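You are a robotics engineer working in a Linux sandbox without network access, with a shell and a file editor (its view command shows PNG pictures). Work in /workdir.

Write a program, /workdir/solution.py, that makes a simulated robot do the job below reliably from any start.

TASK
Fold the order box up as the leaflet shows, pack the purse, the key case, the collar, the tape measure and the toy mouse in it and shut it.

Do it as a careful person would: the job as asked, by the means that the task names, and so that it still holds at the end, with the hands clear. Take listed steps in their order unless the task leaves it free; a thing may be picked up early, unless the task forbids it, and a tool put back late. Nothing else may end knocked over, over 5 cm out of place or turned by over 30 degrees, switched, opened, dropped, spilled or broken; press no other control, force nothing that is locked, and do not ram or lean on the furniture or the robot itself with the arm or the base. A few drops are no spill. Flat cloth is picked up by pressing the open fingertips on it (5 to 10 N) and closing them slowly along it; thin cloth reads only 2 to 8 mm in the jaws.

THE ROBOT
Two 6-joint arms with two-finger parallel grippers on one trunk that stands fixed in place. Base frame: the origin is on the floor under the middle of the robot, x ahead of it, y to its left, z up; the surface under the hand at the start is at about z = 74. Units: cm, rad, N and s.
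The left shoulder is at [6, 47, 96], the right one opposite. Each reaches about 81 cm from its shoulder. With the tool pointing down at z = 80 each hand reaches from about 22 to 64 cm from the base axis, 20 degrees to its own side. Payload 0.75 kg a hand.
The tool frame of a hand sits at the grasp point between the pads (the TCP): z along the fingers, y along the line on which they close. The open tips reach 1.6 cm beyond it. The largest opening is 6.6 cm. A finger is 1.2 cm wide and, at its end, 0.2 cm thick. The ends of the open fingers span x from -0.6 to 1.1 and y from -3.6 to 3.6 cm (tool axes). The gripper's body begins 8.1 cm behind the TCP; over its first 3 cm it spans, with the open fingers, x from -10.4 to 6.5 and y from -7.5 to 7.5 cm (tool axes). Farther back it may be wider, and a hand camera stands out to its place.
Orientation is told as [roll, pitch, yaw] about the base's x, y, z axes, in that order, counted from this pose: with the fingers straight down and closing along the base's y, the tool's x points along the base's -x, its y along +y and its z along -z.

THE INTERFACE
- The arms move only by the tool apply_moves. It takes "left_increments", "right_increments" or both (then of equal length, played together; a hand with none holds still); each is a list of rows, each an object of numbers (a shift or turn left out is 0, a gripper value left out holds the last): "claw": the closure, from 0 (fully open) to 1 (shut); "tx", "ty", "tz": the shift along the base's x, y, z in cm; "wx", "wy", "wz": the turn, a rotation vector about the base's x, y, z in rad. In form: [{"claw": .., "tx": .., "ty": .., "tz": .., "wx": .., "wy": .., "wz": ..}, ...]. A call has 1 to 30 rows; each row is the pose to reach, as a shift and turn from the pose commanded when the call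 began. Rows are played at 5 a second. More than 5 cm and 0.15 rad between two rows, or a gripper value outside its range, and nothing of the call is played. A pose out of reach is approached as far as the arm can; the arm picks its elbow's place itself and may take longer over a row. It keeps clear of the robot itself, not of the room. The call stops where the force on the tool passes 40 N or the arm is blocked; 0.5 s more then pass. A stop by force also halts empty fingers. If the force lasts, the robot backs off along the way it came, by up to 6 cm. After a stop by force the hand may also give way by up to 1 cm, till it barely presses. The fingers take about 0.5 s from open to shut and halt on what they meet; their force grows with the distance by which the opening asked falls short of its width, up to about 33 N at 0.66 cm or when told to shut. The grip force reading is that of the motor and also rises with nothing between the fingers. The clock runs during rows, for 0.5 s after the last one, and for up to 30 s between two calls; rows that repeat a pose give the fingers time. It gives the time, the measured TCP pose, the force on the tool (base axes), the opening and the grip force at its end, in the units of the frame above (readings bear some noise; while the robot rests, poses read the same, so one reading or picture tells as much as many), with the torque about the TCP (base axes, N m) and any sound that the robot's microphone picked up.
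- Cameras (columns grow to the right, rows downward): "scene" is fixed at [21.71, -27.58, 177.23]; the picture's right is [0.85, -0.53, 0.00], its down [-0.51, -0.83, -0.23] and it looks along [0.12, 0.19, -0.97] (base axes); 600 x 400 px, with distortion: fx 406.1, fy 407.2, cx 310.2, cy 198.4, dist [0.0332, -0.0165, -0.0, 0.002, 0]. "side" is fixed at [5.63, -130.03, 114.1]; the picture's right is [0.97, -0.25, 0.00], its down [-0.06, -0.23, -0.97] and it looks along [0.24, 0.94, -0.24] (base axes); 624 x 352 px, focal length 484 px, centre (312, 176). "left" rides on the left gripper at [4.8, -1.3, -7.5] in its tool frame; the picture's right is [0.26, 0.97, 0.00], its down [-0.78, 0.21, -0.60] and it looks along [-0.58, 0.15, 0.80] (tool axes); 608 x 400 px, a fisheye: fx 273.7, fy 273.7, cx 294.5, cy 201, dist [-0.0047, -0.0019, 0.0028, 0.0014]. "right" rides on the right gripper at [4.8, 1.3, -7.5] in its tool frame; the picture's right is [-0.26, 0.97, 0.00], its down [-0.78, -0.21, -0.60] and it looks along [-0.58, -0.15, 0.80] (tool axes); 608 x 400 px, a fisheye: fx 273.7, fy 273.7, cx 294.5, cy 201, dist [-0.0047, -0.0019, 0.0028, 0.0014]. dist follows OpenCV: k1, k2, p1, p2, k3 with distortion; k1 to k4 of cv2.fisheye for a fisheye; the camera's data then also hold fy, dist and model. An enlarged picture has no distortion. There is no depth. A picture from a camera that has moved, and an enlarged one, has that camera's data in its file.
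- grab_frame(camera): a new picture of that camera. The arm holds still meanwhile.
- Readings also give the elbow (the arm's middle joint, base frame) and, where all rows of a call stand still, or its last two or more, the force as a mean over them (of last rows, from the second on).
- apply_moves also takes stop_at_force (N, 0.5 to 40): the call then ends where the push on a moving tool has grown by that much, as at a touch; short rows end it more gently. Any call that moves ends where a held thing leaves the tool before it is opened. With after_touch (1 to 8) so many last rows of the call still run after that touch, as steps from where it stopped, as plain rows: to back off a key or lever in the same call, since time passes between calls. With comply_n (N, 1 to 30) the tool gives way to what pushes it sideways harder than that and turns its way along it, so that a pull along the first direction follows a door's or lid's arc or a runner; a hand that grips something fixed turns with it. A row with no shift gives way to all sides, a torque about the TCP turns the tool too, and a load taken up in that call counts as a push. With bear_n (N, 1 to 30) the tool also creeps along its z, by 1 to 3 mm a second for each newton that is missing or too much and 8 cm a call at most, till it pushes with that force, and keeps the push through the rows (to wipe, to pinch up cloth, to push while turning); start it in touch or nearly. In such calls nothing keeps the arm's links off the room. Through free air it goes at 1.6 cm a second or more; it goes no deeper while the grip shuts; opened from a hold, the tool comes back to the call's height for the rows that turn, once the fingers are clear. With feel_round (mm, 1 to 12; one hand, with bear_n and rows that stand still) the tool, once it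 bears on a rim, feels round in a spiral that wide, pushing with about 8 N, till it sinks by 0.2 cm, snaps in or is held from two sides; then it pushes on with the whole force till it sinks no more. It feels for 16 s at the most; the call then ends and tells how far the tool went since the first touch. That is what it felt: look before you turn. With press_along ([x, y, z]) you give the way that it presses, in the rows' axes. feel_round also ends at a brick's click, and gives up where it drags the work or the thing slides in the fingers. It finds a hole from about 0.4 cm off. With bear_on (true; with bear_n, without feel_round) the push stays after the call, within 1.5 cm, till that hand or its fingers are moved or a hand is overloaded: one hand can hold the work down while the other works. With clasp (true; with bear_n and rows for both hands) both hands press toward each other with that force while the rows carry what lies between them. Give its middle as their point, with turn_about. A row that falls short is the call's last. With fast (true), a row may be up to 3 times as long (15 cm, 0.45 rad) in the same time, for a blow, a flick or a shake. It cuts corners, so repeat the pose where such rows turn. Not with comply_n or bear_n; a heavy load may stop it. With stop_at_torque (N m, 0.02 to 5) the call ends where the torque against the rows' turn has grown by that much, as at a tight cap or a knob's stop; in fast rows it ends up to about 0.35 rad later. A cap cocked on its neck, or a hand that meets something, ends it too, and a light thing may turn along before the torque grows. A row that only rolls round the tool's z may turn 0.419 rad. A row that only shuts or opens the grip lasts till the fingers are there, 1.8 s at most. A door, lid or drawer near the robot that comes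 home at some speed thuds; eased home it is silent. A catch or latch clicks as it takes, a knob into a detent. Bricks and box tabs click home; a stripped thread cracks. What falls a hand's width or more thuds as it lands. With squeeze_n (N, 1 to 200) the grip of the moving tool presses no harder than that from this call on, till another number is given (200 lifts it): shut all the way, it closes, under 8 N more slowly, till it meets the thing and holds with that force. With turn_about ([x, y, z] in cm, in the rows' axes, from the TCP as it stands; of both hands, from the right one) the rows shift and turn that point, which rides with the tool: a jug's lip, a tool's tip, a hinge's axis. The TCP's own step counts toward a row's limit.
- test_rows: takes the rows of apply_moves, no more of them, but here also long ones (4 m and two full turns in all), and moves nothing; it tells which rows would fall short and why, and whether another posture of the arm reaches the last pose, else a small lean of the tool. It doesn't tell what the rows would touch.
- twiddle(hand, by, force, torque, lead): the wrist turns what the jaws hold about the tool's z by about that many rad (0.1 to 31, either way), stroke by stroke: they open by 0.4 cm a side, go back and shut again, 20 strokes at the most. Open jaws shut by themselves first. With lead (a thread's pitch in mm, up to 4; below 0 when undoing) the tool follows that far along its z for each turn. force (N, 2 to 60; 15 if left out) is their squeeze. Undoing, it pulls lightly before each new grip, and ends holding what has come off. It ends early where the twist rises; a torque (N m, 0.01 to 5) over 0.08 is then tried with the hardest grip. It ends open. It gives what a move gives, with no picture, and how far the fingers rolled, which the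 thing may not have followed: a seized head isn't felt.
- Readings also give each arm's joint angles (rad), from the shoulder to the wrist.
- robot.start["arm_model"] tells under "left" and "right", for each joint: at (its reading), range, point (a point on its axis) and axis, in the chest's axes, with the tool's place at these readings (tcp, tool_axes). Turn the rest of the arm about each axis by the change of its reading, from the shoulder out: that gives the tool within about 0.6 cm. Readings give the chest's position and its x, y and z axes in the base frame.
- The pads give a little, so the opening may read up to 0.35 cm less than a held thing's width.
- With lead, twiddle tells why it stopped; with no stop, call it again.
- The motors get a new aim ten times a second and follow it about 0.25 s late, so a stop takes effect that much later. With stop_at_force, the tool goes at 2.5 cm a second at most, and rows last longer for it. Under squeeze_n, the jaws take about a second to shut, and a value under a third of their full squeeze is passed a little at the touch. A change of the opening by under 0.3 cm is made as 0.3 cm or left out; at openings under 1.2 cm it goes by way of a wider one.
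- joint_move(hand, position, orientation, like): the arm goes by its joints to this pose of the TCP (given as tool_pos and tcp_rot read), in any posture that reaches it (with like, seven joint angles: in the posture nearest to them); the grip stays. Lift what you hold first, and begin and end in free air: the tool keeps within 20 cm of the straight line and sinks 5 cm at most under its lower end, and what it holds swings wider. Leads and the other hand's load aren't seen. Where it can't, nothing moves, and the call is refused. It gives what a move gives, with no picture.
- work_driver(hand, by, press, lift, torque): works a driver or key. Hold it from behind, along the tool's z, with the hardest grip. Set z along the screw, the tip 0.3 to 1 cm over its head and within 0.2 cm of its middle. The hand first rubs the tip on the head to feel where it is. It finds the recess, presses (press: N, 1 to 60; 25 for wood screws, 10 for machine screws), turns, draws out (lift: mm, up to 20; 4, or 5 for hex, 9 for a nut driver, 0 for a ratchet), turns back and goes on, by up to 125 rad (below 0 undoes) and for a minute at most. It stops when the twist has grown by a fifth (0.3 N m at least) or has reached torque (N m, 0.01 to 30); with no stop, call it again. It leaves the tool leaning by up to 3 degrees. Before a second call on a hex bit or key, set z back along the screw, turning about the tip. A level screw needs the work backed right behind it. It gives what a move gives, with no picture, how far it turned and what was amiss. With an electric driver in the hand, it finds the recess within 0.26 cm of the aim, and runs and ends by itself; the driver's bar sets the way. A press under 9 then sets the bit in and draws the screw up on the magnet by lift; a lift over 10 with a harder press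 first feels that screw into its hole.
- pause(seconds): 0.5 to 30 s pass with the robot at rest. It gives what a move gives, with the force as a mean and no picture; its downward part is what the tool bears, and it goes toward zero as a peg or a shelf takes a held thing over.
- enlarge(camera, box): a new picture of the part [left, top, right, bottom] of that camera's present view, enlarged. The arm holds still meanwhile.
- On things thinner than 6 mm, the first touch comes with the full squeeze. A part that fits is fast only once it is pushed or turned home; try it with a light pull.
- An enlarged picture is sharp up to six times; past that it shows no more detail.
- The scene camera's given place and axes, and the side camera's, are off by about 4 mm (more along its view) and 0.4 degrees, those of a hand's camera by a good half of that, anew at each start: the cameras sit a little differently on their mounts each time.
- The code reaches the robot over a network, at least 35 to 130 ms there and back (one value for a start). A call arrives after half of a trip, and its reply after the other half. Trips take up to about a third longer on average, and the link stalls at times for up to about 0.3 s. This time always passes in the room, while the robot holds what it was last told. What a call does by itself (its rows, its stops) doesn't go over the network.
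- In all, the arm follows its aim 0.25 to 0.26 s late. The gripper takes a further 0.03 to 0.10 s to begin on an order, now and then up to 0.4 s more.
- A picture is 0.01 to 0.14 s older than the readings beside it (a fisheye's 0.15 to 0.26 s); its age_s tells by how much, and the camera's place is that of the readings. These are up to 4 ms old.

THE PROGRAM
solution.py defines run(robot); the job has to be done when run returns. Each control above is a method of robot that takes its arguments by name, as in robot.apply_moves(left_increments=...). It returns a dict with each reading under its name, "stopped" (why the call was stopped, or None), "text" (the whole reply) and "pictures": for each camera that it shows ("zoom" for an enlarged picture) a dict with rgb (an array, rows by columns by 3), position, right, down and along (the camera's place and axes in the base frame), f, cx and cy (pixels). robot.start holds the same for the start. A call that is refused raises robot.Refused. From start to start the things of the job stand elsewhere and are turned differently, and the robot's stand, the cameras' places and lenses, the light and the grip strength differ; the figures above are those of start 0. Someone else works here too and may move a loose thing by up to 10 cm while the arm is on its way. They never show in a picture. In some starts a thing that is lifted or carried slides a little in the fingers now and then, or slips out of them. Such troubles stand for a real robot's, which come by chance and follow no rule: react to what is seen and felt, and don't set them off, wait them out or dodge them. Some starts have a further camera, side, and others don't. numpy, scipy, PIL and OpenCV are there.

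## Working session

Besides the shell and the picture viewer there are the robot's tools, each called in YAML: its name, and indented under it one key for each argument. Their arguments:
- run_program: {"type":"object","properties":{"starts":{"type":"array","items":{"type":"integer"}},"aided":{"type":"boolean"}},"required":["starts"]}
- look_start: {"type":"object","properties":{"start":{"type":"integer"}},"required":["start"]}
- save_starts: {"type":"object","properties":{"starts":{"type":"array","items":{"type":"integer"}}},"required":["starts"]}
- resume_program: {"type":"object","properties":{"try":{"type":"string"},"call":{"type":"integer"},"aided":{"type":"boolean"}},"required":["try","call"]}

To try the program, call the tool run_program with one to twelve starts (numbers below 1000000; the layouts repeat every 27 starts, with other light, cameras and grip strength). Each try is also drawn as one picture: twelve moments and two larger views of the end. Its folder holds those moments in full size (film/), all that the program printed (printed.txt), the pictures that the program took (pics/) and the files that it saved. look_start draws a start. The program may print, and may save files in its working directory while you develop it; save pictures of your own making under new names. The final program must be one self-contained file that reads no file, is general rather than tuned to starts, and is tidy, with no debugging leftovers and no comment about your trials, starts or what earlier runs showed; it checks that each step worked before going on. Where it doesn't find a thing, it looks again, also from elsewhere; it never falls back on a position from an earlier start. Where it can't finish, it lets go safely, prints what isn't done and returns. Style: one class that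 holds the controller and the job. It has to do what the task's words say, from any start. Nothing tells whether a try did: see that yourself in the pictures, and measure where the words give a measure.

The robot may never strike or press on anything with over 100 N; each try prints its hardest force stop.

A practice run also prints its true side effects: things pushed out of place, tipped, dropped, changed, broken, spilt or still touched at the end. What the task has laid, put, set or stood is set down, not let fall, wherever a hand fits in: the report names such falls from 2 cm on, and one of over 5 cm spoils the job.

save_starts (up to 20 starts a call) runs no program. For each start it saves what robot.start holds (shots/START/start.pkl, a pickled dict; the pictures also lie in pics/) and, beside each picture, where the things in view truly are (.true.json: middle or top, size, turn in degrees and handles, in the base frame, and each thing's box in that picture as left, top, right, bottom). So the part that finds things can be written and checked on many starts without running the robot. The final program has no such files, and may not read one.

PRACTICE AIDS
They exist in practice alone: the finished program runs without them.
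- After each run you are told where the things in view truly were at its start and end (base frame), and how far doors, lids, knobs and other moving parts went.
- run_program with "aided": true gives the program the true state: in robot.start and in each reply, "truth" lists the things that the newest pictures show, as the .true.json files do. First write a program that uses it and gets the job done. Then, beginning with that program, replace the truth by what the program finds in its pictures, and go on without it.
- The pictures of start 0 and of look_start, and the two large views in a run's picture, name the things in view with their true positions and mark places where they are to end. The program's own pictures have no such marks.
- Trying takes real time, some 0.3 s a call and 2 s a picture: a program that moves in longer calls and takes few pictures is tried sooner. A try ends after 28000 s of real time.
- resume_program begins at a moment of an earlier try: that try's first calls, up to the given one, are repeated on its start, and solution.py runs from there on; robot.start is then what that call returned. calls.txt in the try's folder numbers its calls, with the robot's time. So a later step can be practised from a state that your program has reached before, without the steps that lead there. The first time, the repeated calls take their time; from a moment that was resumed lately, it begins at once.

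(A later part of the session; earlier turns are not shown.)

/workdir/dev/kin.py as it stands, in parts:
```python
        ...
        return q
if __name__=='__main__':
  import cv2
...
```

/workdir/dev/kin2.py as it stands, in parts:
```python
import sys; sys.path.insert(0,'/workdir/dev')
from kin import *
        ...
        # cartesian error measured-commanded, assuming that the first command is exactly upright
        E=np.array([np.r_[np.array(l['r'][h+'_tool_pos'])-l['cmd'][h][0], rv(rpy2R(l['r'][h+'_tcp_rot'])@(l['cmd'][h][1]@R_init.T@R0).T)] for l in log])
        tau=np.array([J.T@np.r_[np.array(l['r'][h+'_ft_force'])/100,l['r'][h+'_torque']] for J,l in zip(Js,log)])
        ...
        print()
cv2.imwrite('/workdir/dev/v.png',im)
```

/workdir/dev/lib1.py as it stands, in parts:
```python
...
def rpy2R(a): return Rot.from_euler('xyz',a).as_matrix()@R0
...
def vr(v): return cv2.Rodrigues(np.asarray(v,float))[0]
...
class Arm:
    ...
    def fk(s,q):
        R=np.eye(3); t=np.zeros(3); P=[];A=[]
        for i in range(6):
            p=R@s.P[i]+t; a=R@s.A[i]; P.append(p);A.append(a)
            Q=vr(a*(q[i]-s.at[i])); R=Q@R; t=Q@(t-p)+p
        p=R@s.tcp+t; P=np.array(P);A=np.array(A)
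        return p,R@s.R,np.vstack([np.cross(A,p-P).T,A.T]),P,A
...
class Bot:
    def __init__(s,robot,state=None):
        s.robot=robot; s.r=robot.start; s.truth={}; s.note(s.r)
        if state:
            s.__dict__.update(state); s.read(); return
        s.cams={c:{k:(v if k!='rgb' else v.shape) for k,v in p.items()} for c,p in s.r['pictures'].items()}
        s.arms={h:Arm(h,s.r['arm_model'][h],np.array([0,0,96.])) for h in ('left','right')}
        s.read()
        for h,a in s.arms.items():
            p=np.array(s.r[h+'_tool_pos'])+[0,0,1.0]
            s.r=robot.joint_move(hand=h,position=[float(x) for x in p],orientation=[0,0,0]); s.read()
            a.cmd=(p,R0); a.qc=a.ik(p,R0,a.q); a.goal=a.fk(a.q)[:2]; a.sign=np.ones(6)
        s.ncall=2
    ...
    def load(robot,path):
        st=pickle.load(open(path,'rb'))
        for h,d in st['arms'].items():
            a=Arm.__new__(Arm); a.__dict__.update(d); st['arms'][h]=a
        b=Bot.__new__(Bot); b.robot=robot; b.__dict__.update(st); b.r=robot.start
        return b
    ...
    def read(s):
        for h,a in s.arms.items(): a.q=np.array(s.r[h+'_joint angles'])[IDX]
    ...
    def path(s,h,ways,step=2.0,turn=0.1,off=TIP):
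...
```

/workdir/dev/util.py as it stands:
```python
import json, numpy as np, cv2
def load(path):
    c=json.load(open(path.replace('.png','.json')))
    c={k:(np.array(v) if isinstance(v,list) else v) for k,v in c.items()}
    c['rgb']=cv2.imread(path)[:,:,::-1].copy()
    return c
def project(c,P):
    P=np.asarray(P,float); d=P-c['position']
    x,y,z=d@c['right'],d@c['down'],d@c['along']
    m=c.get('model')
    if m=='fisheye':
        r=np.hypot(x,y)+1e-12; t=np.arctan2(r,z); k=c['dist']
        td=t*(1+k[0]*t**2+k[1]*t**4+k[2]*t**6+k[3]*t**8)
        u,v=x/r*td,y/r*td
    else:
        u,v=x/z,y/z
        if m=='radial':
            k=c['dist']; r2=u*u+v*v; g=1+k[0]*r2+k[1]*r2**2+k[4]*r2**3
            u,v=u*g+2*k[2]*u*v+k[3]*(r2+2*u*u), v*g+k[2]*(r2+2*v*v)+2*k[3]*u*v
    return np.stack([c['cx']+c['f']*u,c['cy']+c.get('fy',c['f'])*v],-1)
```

```bash
cd /workdir; cat > dev/fit0.py <<'EOF'
import sys,pickle,numpy as np,cv2
sys.path.insert(0,'/workdir/dev')
from util import project
from scipy.optimize import least_squares
from scipy.ndimage import map_coordinates
exec(open('/workdir/dev/lib1.py').read())
# straight stretches of the outline, right half, going from the front to the back
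HALF=[[(0,19.69),(3.2,19.69)],[(3.6,19.89),(6.6,19.89)],[(6.9,19.69),(8.58,19.69),(8.9,14.3)],
 [(9.5,14.29),(13.38,14.29),(14.39,12.25),(14.39,8.5)],[(14.53,8.2),(14.53,-8.15)],[(14.38,-8.4),(14.38,-12.08),(13.35,-14.09),(9.5,-14.09)],
 [(9.75,-14.58),(10.57,-15.1),(11.58,-16.18),(12.55,-17.67),(13.46,-19.5),(13.45,-27.73),(8.9,-29.55)],[(8.3,-30.15),(7.1,-34.7),(0,-34.7)]]
def outline(step=0.5):
    P=[];N=[];I=[];k=0
    for run in HALF:
        for a,b in zip(run,run[1:]):
            a,b=np.array(a),np.array(b); L=np.linalg.norm(b-a); d=(b-a)/L
            for t in np.arange(0.35,L-0.3,step):
                for m in (1,-1): P.append((a+d*t)*[m,1]); N.append(np.array([-d[1],d[0]])*[m,1]); I.append(k)
            k+=1
    return np.c_[P,np.full(len(P),0.15)],np.c_[N,np.zeros(len(N))],np.array(I)
def moved(c,x):
    Q=vr(x[3:]); return dict(c,position=c['position']+x[:3],right=Q@c['right'],down=Q@c['down'],along=Q@c['along'])
def edges(c,P,N,rad):
    im=c['rgb'].astype('f4'); H,W=im.shape[:2]
    a=project(c,P); t=project(c,P+0.1*np.cross(N,UP))-a; n=np.c_[t[:,1],-t[:,0]]; n/=np.linalg.norm(n,axis=1)[:,None]
    n*=np.sign(((project(c,P+0.1*N)-a)*n).sum(1))[:,None]
    s=np.arange(-rad-4,rad+4.01,0.5); X=a[:,None]+s[None,:,None]*n[:,None]
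    prof=np.stack([map_coordinates(cv2.GaussianBlur(im[...,k],(0,0),0.6),[X[...,1],X[...,0]],order=1,cval=np.nan) for k in (0,2)],-1)
    R,Bl=prof[...,0],prof[...,1]; m=len(s)
    g=Bl[:,6:m-10]-Bl[:,10:m-6]
    ins=lambda A:A[:,2:m-14]; out=lambda A:A[:,14:m-2]
    ok=(np.log((ins(Bl)+5)/(ins(R)+5))-np.log((out(Bl)+5)/(out(R)+5))>0.15)&(ins(Bl)>90)&(out(R)>0.55*ins(R))
    g=np.nan_to_num(g); sc=np.where(ok,g,0); i=np.clip(sc.argmax(1),1,g.shape[1]-2); r=np.arange(len(P))
    g0,g1,g2=g[r,i-1],g[r,i],g[r,i+1]; good=(sc[r,i]>10)&(g1>=g0)&(g1>=g2)&((P-c['position'])@c['along']>2)
    d=s[8:m-8][i]+0.25*(g0-g2)/np.minimum(g0-2*g1+g2,-1e-3)
    return good,a+d[:,None]*n,n
def fitcam(c,P,N,rads=(35,20,10,4,2)):
    x=np.zeros(6)
    for rad in rads:
        ok,E,n=edges(moved(c,x),P,N,rad)
        f=lambda x:np.r_[((project(moved(c,x),P[ok])-E[ok])*n[ok]).sum(1),x[:3]*0.3,x[3:]*3]
        r=least_squares(f,x,loss='cauchy',f_scale=max(rad/6,0.3)); x=r.x
    return x,ok,r.fun[:-6],r.jac
if __name__=='__main__':
  for run in sys.argv[1:]:
    d=pickle.load(open(f'/workdir/runs/{run}/cal.pkl','rb')); p,n,I=outline(); P=d['O']+p@d['B'].T; N=n@d['B'].T
    tiles=[];res=[];out=[]
    for h,st,c in d['log']:
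        c={k:(np.array(v) if k not in('model',) else v) for k,v in c.items()}
        x,ok,r,J=fitcam(c,P,N); C=np.linalg.inv(J.T@J)*0.09
        if h!='scene':
            p0=np.array(st[2][h+'_tool_pos']); R=rpy2R(st[2][h+'_tcp_rot']); dp=c['position']+x[:3]+vr(x[3:])@(p0-c['position'])-p0
            print(h[0],st[0],'dTCP',dp,'rot',np.degrees(x[3:]),'tool',R.T@np.degrees(x[3:]),ok.sum(),round(np.median(abs(r)),2),np.sqrt(np.diag(C))[:3].max().round(2))
            out.append((h,st,c,x,ok.sum()))
            sc=np.linalg.norm(project(moved(c,x),P+0.1*N)-project(moved(c,x),P),axis=1)[ok]*10; res+=list(zip(I[ok],-r/sc))
        else: print(x[:3],np.degrees(x[3:]),ok.sum(),np.median(abs(r)))
        im=c['rgb'][:,:,::-1].copy()
        for a,k in zip(project(moved(c,x),P),ok): cv2.circle(im,tuple(np.clip(a,-999,999).astype(int).tolist()),1,(0,200,0) if k else (0,0,255),-1)
        tiles.append(cv2.resize(im,(304,200),interpolation=cv2.INTER_AREA))
    pickle.dump(out,open(f'/workdir/runs/{run}/fits.pkl','wb'))
    res=np.array(res); print('edge offsets',[round(np.median(res[res[:,0]==k,1]),2) for k in np.unique(res[:,0])])
    while len(tiles)%5: tiles.append(tiles[0]*0)
    cv2.imwrite('/workdir/dev/v.png',np.vstack([np.hstack(tiles[i:i+5]) for i in range(0,len(tiles),5)]))
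EOF
python3 dev/fit0.py 018_start22 018_start4
```

```text
[ 0.19 -0.48 -0.14] [ 0.58  0.58 -0.23] 222 0.060577197011794245
[ 0.08 -0.35 -0.1 ] [ 0.53  0.46 -0.26] 232 0.06481516542484642
l [1.   0.53 1.34 0.   1.28 1.  ] dTCP [0.48 0.81 0.22] rot [-2.11  2.21 -0.31] tool [2.11 2.21 0.31] 90 0.1 0.04
l [ 1.01  0.52  1.36 -0.    1.26 -0.22] dTCP [0.2  0.05 0.11] rot [-2.14  2.43  0.18] tool [ 3.01 -1.19 -0.18] 166 0.09 0.04
l [1.   0.51 1.37 0.01 1.26 2.22] dTCP [-0.12  0.55  0.08] rot [-1.89  2.3  -0.7 ] tool [-1.52  2.55  0.71] 65 0.07 0.13
l [ 0.82  0.71  1.1  -0.    1.34 -1.79] dTCP [-0.04 -0.12  0.11] rot [-2.34  2.42 -0.5 ] tool [-0.8  -3.27  0.51] 152 0.09 0.03
l [ 0.75  0.69  1.21  0.38  0.98 -0.99] dTCP [0.55 0.   0.51] rot [-2.51  1.07 -0.43] tool [ 1.14 -2.52 -0.05] 148 0.08 0.07
l [0.75 0.68 1.21 0.38 0.98 0.58] dTCP [0.63 0.36 0.26] rot [-2.55  0.67 -0.34] tool [2.56 0.74 0.02] 121 0.1 0.06
l [1.01 0.47 1.59 0.34 0.74 2.36] dTCP [0.27 0.45 0.29] rot [-1.65  1.38  0.14] tool [-1.19  1.66 -0.71] 85 0.13 0.09
l [ 0.96  0.42  1.79  0.87  0.5  -1.3 ] dTCP [0.88 0.07 0.6 ] rot [-1.94  0.76  1.24] tool [-0.2  -1.94 -1.44] 172 0.09 0.03
l [ 0.95  0.27  1.93  0.    0.95 -0.62] dTCP [ 0.08 -0.18 -0.01] rot [-2.58  2.3   0.54] tool [ 2.3  -2.58 -0.53] 231 0.12 0.02
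l [ 1.02  0.39  1.74 -0.14  1.23  0.04] dTCP [ 0.09  0.23 -0.13] rot [-2.25  2.77  0.12] tool [ 3.47 -0.61  0.57] 108 0.06 0.04
l [ 0.89  0.76  1.12  0.5   0.83 -2.34] dTCP [0.33 0.11 0.63] rot [-1.96  1.73 -0.03] tool [-1.68 -1.75 -0.98] 110 0.08 0.1
l [ 1.01  0.52  1.36 -0.    1.26  1.  ] dTCP [0.2  0.46 0.07] rot [-2.21  2.18 -0.66] tool [2.22 2.17 0.67] 94 0.09 0.04
r [0.96 0.41 1.54 0.01 1.19 0.96] dTCP [ 0.35 -0.59  0.6 ] rot [ 0.66  0.44 -2.3 ] tool [-0.67  0.43  2.3 ] 156 0.1 0.03
r [ 0.96  0.41  1.54 -0.01  1.19 -0.26] dTCP [-0.03 -0.02  0.35] rot [ 0.67  0.97 -2.34] tool [-1.14 -0.28  2.34] 120 0.06 0.06
r [0.96 0.41 1.55 0.   1.18 2.18] dTCP [-0.06 -0.04  0.33] rot [ 0.32  0.3  -1.13] tool [0.17 0.4  1.13] 138 0.11 0.06
r [ 0.77  0.6   1.3  -0.    1.25 -1.85] dTCP [0.1  0.02 0.37] rot [ 0.35  1.21 -2.37] tool [-0.31 -1.23  2.37] 125 0.09 0.05
r [ 0.69  0.59  1.38  0.41  0.93 -1.09] dTCP [ 0.14 -0.24  0.38] rot [ 0.42  1.16 -1.27] tool [-0.52 -0.42  1.64] 103 0.07 0.06
r [0.69 0.59 1.37 0.42 0.93 0.48] dTCP [-0.08 -0.19  0.52] rot [ 0.89  0.31 -1.44] tool [-0.88 -0.33  1.44] 70 0.09 0.32
r [0.96 0.38 1.75 0.39 0.69 2.26] dTCP [ 0.29 -0.22  0.37] rot [ 0.15  0.78 -1.83] tool [-0.07  0.15  1.99] 114 0.1 0.04
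r [ 0.9   0.33  1.93  0.97  0.5  -1.46] dTCP [ 0.3  -0.28  0.34] rot [ 0.34  1.93 -2.11] tool [-0.13 -0.34  2.86] 102 0.07 0.08
r [ 0.88  0.18  2.06  0.    0.91 -0.69] dTCP [-0.06  0.08  0.38] rot [ 0.92  1.15 -2.19] tool [-1.14 -0.93  2.19] 170 0.06 0.02
r [ 0.97  0.3   1.89 -0.16  1.17  0.01] dTCP [-0.07  0.04  0.3 ] rot [ 1.2   0.84 -1.73] tool [-1.69 -0.41  1.45] 178 0.08 0.02
r [ 0.84  0.66  1.32  0.58  0.78 -2.47] dTCP [ 0.3  -0.3   0.43] rot [ 0.01  1.59 -1.53] tool [-0.06 -0.44  2.16] 50 0.06 0.22
r [ 0.96  0.41  1.54 -0.    1.19  0.95] dTCP [0.   0.05 0.37] rot [ 0.74  0.46 -1.57] tool [-0.75  0.46  1.57] 155 0.09 0.02
edge offsets [np.float64(-0.0), np.float64(-0.0), np.float64(-0.02), np.float64(0.01), np.float64(0.0), np.float64(0.01), np.float64(-0.0), np.float64(-0.0), np.float64(0.0), np.float64(0.01), np.float64(-0.0), np.float64(-0.01), np.float64(0.0), np.float64(-0.01), np.float64(-0.01), np.float64(-0.0), np.float64(-0.01), np.float64(0.03), np.float64(-0.01)]
[-0.38  0.4  -0.16] [-0.25  0.3   0.  ] 293 0.0569751363558274
[-0.34 -0.03  0.09] [-0.08  0.29  0.01] 296 0.059799296542249525
l [1.   0.52 1.37 0.   1.26 1.  ] dTCP [0.44 0.54 0.53] rot [-0.18  0.25 -2.71] tool [0.18 0.25 2.71] 165 0.08 0.03
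l [ 1.01  0.52  1.36  0.    1.26 -0.22] dTCP [-0.04 -0.13  0.19] rot [-0.12  0.16 -2.23] tool [ 0.19 -0.06  2.23] 241 0.09 0.02
l [ 1.    0.52  1.37 -0.    1.25  2.22] dTCP [-0.11  0.13  0.28] rot [-0.31  0.27 -3.47] tool [-0.13  0.39  3.47] 70 0.09 0.08
l [ 0.82  0.7   1.11  0.    1.33 -1.79] dTCP [-0.27 -0.1   0.19] rot [-0.12  0.02 -2.42] tool [-0.09 -0.08  2.42] 203 0.07 0.03
l [ 0.75  0.68  1.21  0.38  0.98 -0.99] dTCP [-0.2  -0.06  0.25] rot [ 0.13 -1.13 -2.86] tool [0.17 0.13 3.07] 173 0.07 0.03
l [0.75 0.68 1.21 0.38 0.98 0.58] dTCP [0.05 0.11 0.14] rot [-0.16 -1.15 -2.95] tool [0.16 0.2  3.16] 144 0.07 0.04
l [1.01 0.47 1.59 0.34 0.74 2.37] dTCP [-0.06  0.29  0.18] rot [-0.37 -1.14 -2.82] tool [-0.14  0.37  3.04] 109 0.06 0.06
l [ 0.96  0.42  1.79  0.87  0.5  -1.3 ] dTCP [-0.17 -0.17  0.24] rot [-0.12 -1.68 -2.03] tool [ 0.01 -0.12  2.63] 176 0.08 0.04
l [ 0.95  0.27  1.93 -0.    0.95 -0.62] dTCP [-0.13 -0.39  0.09] rot [-0.76  0.41 -2.8 ] tool [ 0.41 -0.76  2.8 ] 240 0.11 0.03
l [ 1.03  0.39  1.74 -0.14  1.23  0.04] dTCP [-0.   -0.11  0.11] rot [-0.36  0.9  -2.9 ] tool [ 0.29 -0.27  3.03] 151 0.07 0.04
l [ 0.89  0.76  1.12  0.51  0.83 -2.35] dTCP [-0.41  0.03  0.16] rot [ 0.01 -1.3  -2.12] tool [ 0.02 -0.14  2.49] 131 0.08 0.07
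l [1.   0.52 1.37 0.   1.26 1.  ] dTCP [ 0.1  -0.02  0.22] rot [-0.52  0.19 -3.27] tool [0.51 0.18 3.27] 176 0.08 0.03
r [0.96 0.4  1.55 0.   1.18 0.95] dTCP [ 0.28 -0.18  0.31] rot [ 0.97  0.28 -3.06] tool [-0.97  0.27  3.06] 225 0.07 0.02
r [ 0.96  0.41  1.54 -0.    1.19 -0.27] dTCP [-0.34  0.32  0.1 ] rot [ 1.03  0.32 -3.78] tool [-0.65 -0.86  3.78] 146 0.05 0.05
r [0.96 0.41 1.55 0.   1.19 2.18] dTCP [-0.17 -0.02 -0.02] rot [ 1.08  0.69 -1.84] tool [0.29 1.26 1.83] 153 0.1 0.04
r [ 0.77  0.6   1.29 -0.    1.25 -1.85] dTCP [-0.52  0.04  0.11] rot [ 1.45  0.34 -3.54] tool [ 1.08 -1.02  3.55] 147 0.12 0.05
r [ 0.69  0.59  1.37  0.41  0.94 -1.09] dTCP [-0.07  0.14  0.48] rot [ 1.26  0.61 -2.72] tool [ 0.58 -1.28  2.72] 115 0.06 0.05
r [0.69 0.59 1.38 0.42 0.93 0.48] dTCP [ 0.21 -0.03  0.32] rot [ 1.    0.35 -2.24] tool [-1.01 -0.63  2.18] 90 0.06 0.11
r [0.96 0.38 1.75 0.38 0.7  2.28] dTCP [ 0.32 -0.3   0.06] rot [ 1.01  0.89 -2.46] tool [-0.22  1.01  2.61] 128 0.08 0.05
r [ 0.9   0.34  1.93  0.97  0.5  -1.46] dTCP [ 0.13 -0.18  0.34] rot [ 0.55  1.34 -3.58] tool [ 1.25 -0.56  3.61] 104 0.06 0.09
r [ 0.89  0.18  2.06  0.    0.91 -0.68] dTCP [-0.52  0.68  0.1 ] rot [ 1.98  0.59 -2.94] tool [-0.6  -1.99  2.94] 175 0.06 0.03
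r [ 0.97  0.3   1.89 -0.16  1.17  0.  ] dTCP [-0.46  0.38 -0.11] rot [ 1.26 -0.17 -2.76] tool [-1.1  -0.81  2.71] 228 0.06 0.01
r [ 0.84  0.66  1.32  0.57  0.78 -2.47] dTCP [-0.25 -0.34  0.09] rot [ 1.18  1.34 -3.22] tool [1.27 0.53 3.41] 43 0.05 0.31
r [ 0.96  0.41  1.55 -0.    1.19  0.96] dTCP [-0.05  0.31  0.04] rot [ 1.23  0.44 -2.14] tool [-1.23  0.46  2.14] 223 0.07 0.02
edge offsets [np.float64(-0.0), np.float64(0.0), np.float64(-0.0), np.float64(0.01), np.float64(-0.0), np.float64(0.01), np.float64(0.0), np.float64(-0.0), np.float64(0.0), np.float64(0.0), np.float64(-0.0), np.float64(-0.0), np.float64(0.01), np.float64(-0.0), np.float64(-0.0), np.float64(0.0), np.float64(-0.0), np.float64(0.04), np.float64(-0.01)]
```

View /workdir/dev/v.png

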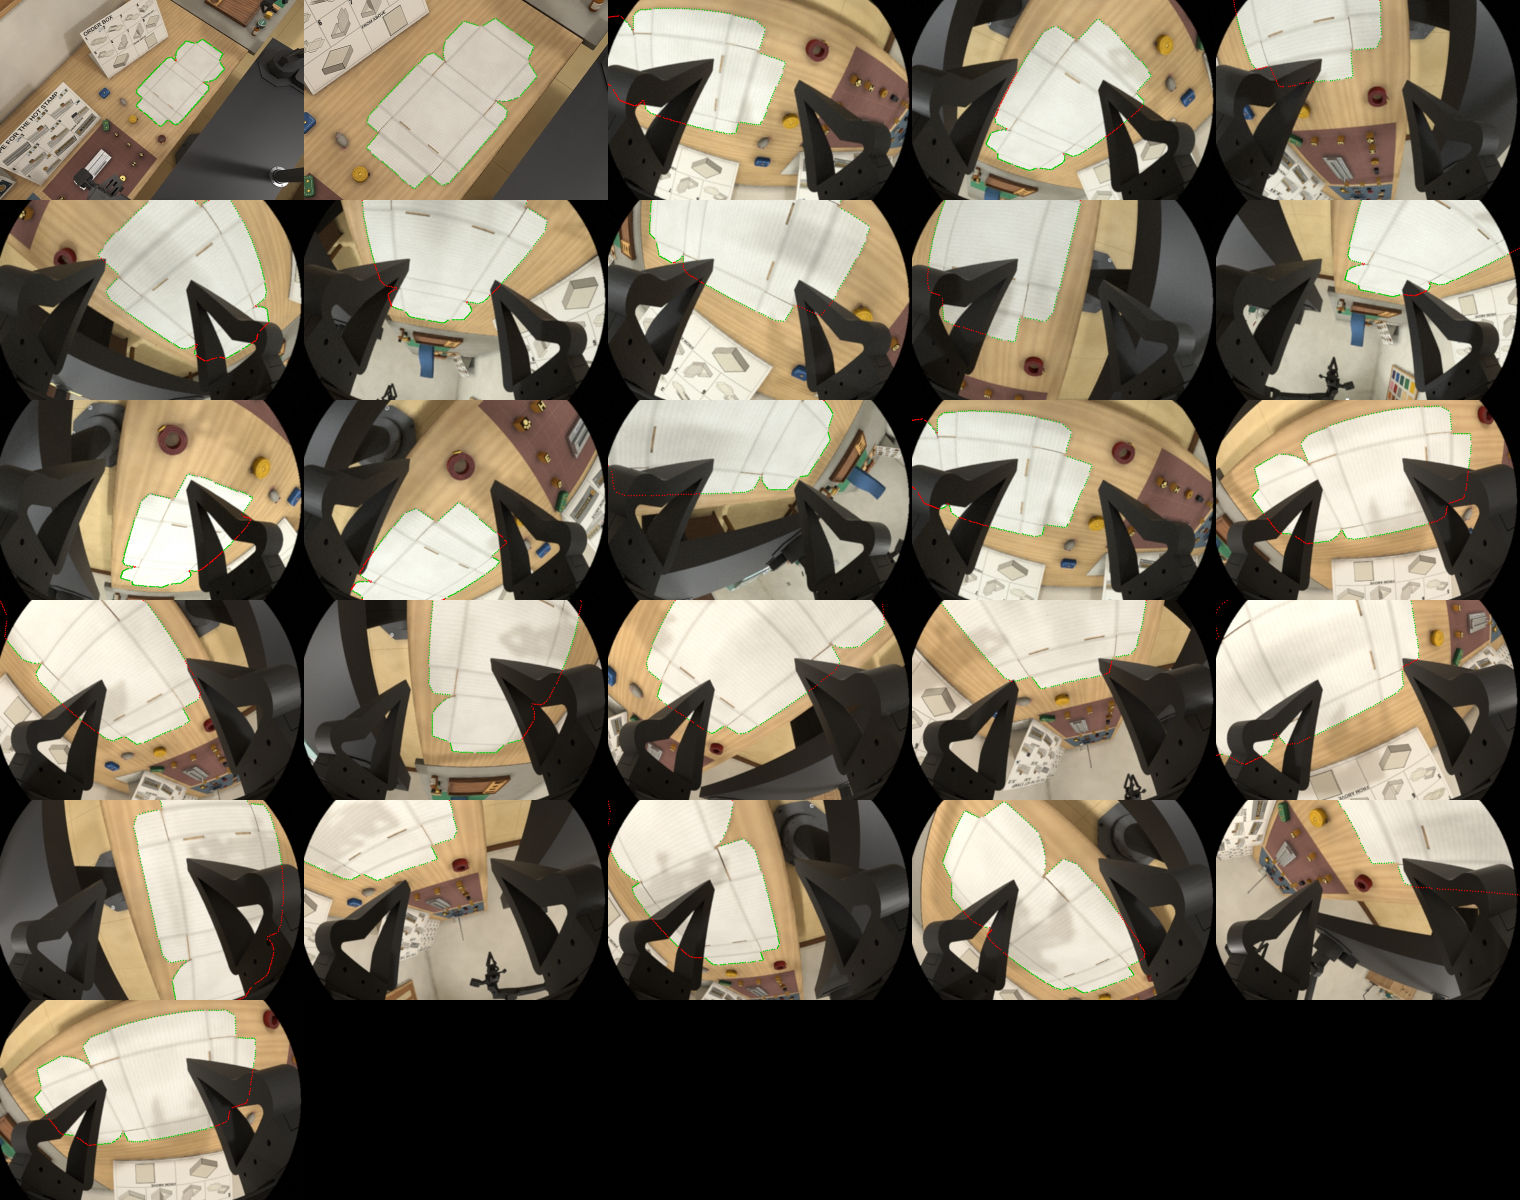

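```bash
cd /workdir; cat > dev/fit1.py <<'EOF'
import sys; sys.path.insert(0,'/workdir/dev')
from fit0 import *
for run in sys.argv[1:]:
    d=pickle.load(open(f'/workdir/runs/{run}/cal.pkl','rb')); F=pickle.load(open(f'/workdir/runs/{run}/fits.pkl','rb'))
    for h in ('left','right'):
        a=Arm(h,d['model'][h],np.array([0,0,96.])); A=[];Y=[];Wt=[]
        for hh,st,c,x,n in F:
            if hh!=h or n<60: continue
            q,sg=st[0],st[1]; p,R,J,P,Ax=a.fk(q)
            dp=x[:3]+np.cross(x[3:],p-c['position']); y=np.r_[dp,x[3:]]
            lev=lambda j,c:np.cross(c-P[j],[0,0,-1])@Ax[j]
            g=[0,(0.35*lev(1,P[2])+0.65*lev(1,P[4])+0.25*lev(1,p))/100,(0.5*lev(2,P[4])+0.25*lev(2,p))/100,0.25*lev(3,p)/100,0.25*lev(4,p)/100,0]
            M=np.zeros((6,6)); M[:3,:3]=R; M[3:,3:]=R; M[:3,3:]=np.cross(R.T,p-c['position']).T
            B=np.eye(6); B[:3,3:]=np.cross(np.eye(3),p-P[1]).T
            A.append(np.c_[J,J*sg,J*g,M,B]); Y.append(y)
        w=np.array([1,1,1,15,15,15.]); A=np.array(A)*w[None,:,None]; Y=np.array(Y)*w
        for name,pr in (('off+cam',[0.04]*6+[1e-6]*12+[.2]*3+[.004]*3+[1e-6]*6),('+back',[0.04]*6+[.01]*6+[1e-6]*6+[.2]*3+[.004]*3+[1e-6]*6),('+base',[0.04]*6+[.01]*6+[1e-6]*6+[.2]*3+[.004]*3+[1]*3+[.02]*3),('all',[0.04]*6+[.01]*6+[.05]*6+[.2]*3+[.004]*3+[1]*3+[.02]*3)):
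            pr=np.array(pr); Z=A.reshape(-1,30)*pr; z=np.linalg.solve(Z.T@Z+0.07**2*np.eye(30),Z.T@Y.ravel()); r=(Y.ravel()-Z@z).reshape(-1,6); z*=pr
            print(run,h,name,'rms',r.std(0))
        print('  off',np.degrees(z[:6]),'back',np.degrees(z[6:12]),'grav',np.degrees(z[12:18]),'\n  cam',z[18:21],np.degrees(z[21:24]),'base',z[24:27],np.degrees(z[27:]))
EOF
python3 dev/fit1.py 018_start22 018_start4
```

```text
018_start22 left off+cam rms [0.1  0.11 0.07 0.05 0.06 0.07]
018_start22 left +back rms [0.09 0.07 0.06 0.05 0.06 0.05]
018_start22 left +base rms [0.07 0.06 0.04 0.04 0.04 0.05]
018_start22 left all rms [0.07 0.06 0.03 0.04 0.04 0.05]
  off [-0.76 -1.19  0.56  2.79 -0.04 -2.07] back [-0.07 -0.08 -0.11 -0.2  -0.09 -0.28] grav [ 0.    0.52  0.86 -0.69  0.2   0.  ] 
  cam [-0.21  0.21  0.18] [ 0.07 -0.21  0.01] base [ 0.3   0.18 -0.3 ] [-0.42  0.32  0.19]
018_start22 right off+cam rms [0.14 0.16 0.08 0.06 0.06 0.11]
018_start22 right +back rms [0.09 0.11 0.07 0.05 0.05 0.08]
018_start22 right +base rms [0.08 0.11 0.07 0.05 0.04 0.08]
018_start22 right all rms [0.08 0.11 0.07 0.05 0.04 0.08]
  off [-0.69 -0.15  0.47  0.77 -0.25  0.91] back [-0.17 -0.08 -0.05 -0.24 -0.18 -0.48] grav [ 0.   -0.17  1.22 -0.65  0.82  0.  ] 
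  cam [ 0.07 -0.09 -0.15] [-0.33 -0.19  0.02] base [-0.09  0.37  0.22] [ 0.26 -0.02 -0.17]
018_start4 left off+cam rms [0.11 0.16 0.12 0.06 0.03 0.09]
018_start4 left +back rms [0.08 0.07 0.1  0.05 0.05 0.07]
018_start4 left +base rms [0.07 0.07 0.09 0.04 0.04 0.06]
018_start4 left all rms [0.07 0.07 0.09 0.04 0.04 0.06]
  off [-0.16  0.11  0.45 -0.38  0.03 -2.75] back [-0.11 -0.12 -0.18 -0.34 -0.13 -0.4 ] grav [ 0.    0.17  1.49 -0.26  0.25  0.  ] 
  cam [-0.23  0.04 -0.09] [-0.01  0.04  0.03] base [-0.08 -0.28 -0.28] [-1.25 -0.2   0.04]
018_start4 right off+cam rms [0.12 0.19 0.08 0.06 0.06 0.16]
018_start4 right +back rms [0.12 0.13 0.08 0.06 0.06 0.09]
018_start4 right +base rms [0.11 0.11 0.08 0.06 0.05 0.09]
018_start4 right all rms [0.11 0.1  0.08 0.05 0.06 0.09]
  off [-0.8  -0.57  0.67  1.45 -0.7   1.42] back [-0.08 -0.12 -0.15 -0.2  -0.08 -0.61] grav [ 0.    0.83  2.22 -0.15 -0.11  0.  ] 
  cam [-0.24  0.12 -0.21] [ 0.11 -0.06 -0.  ] base [-0.39  0.47 -0.46] [ 0.62 -0.76 -0.2 ]
```

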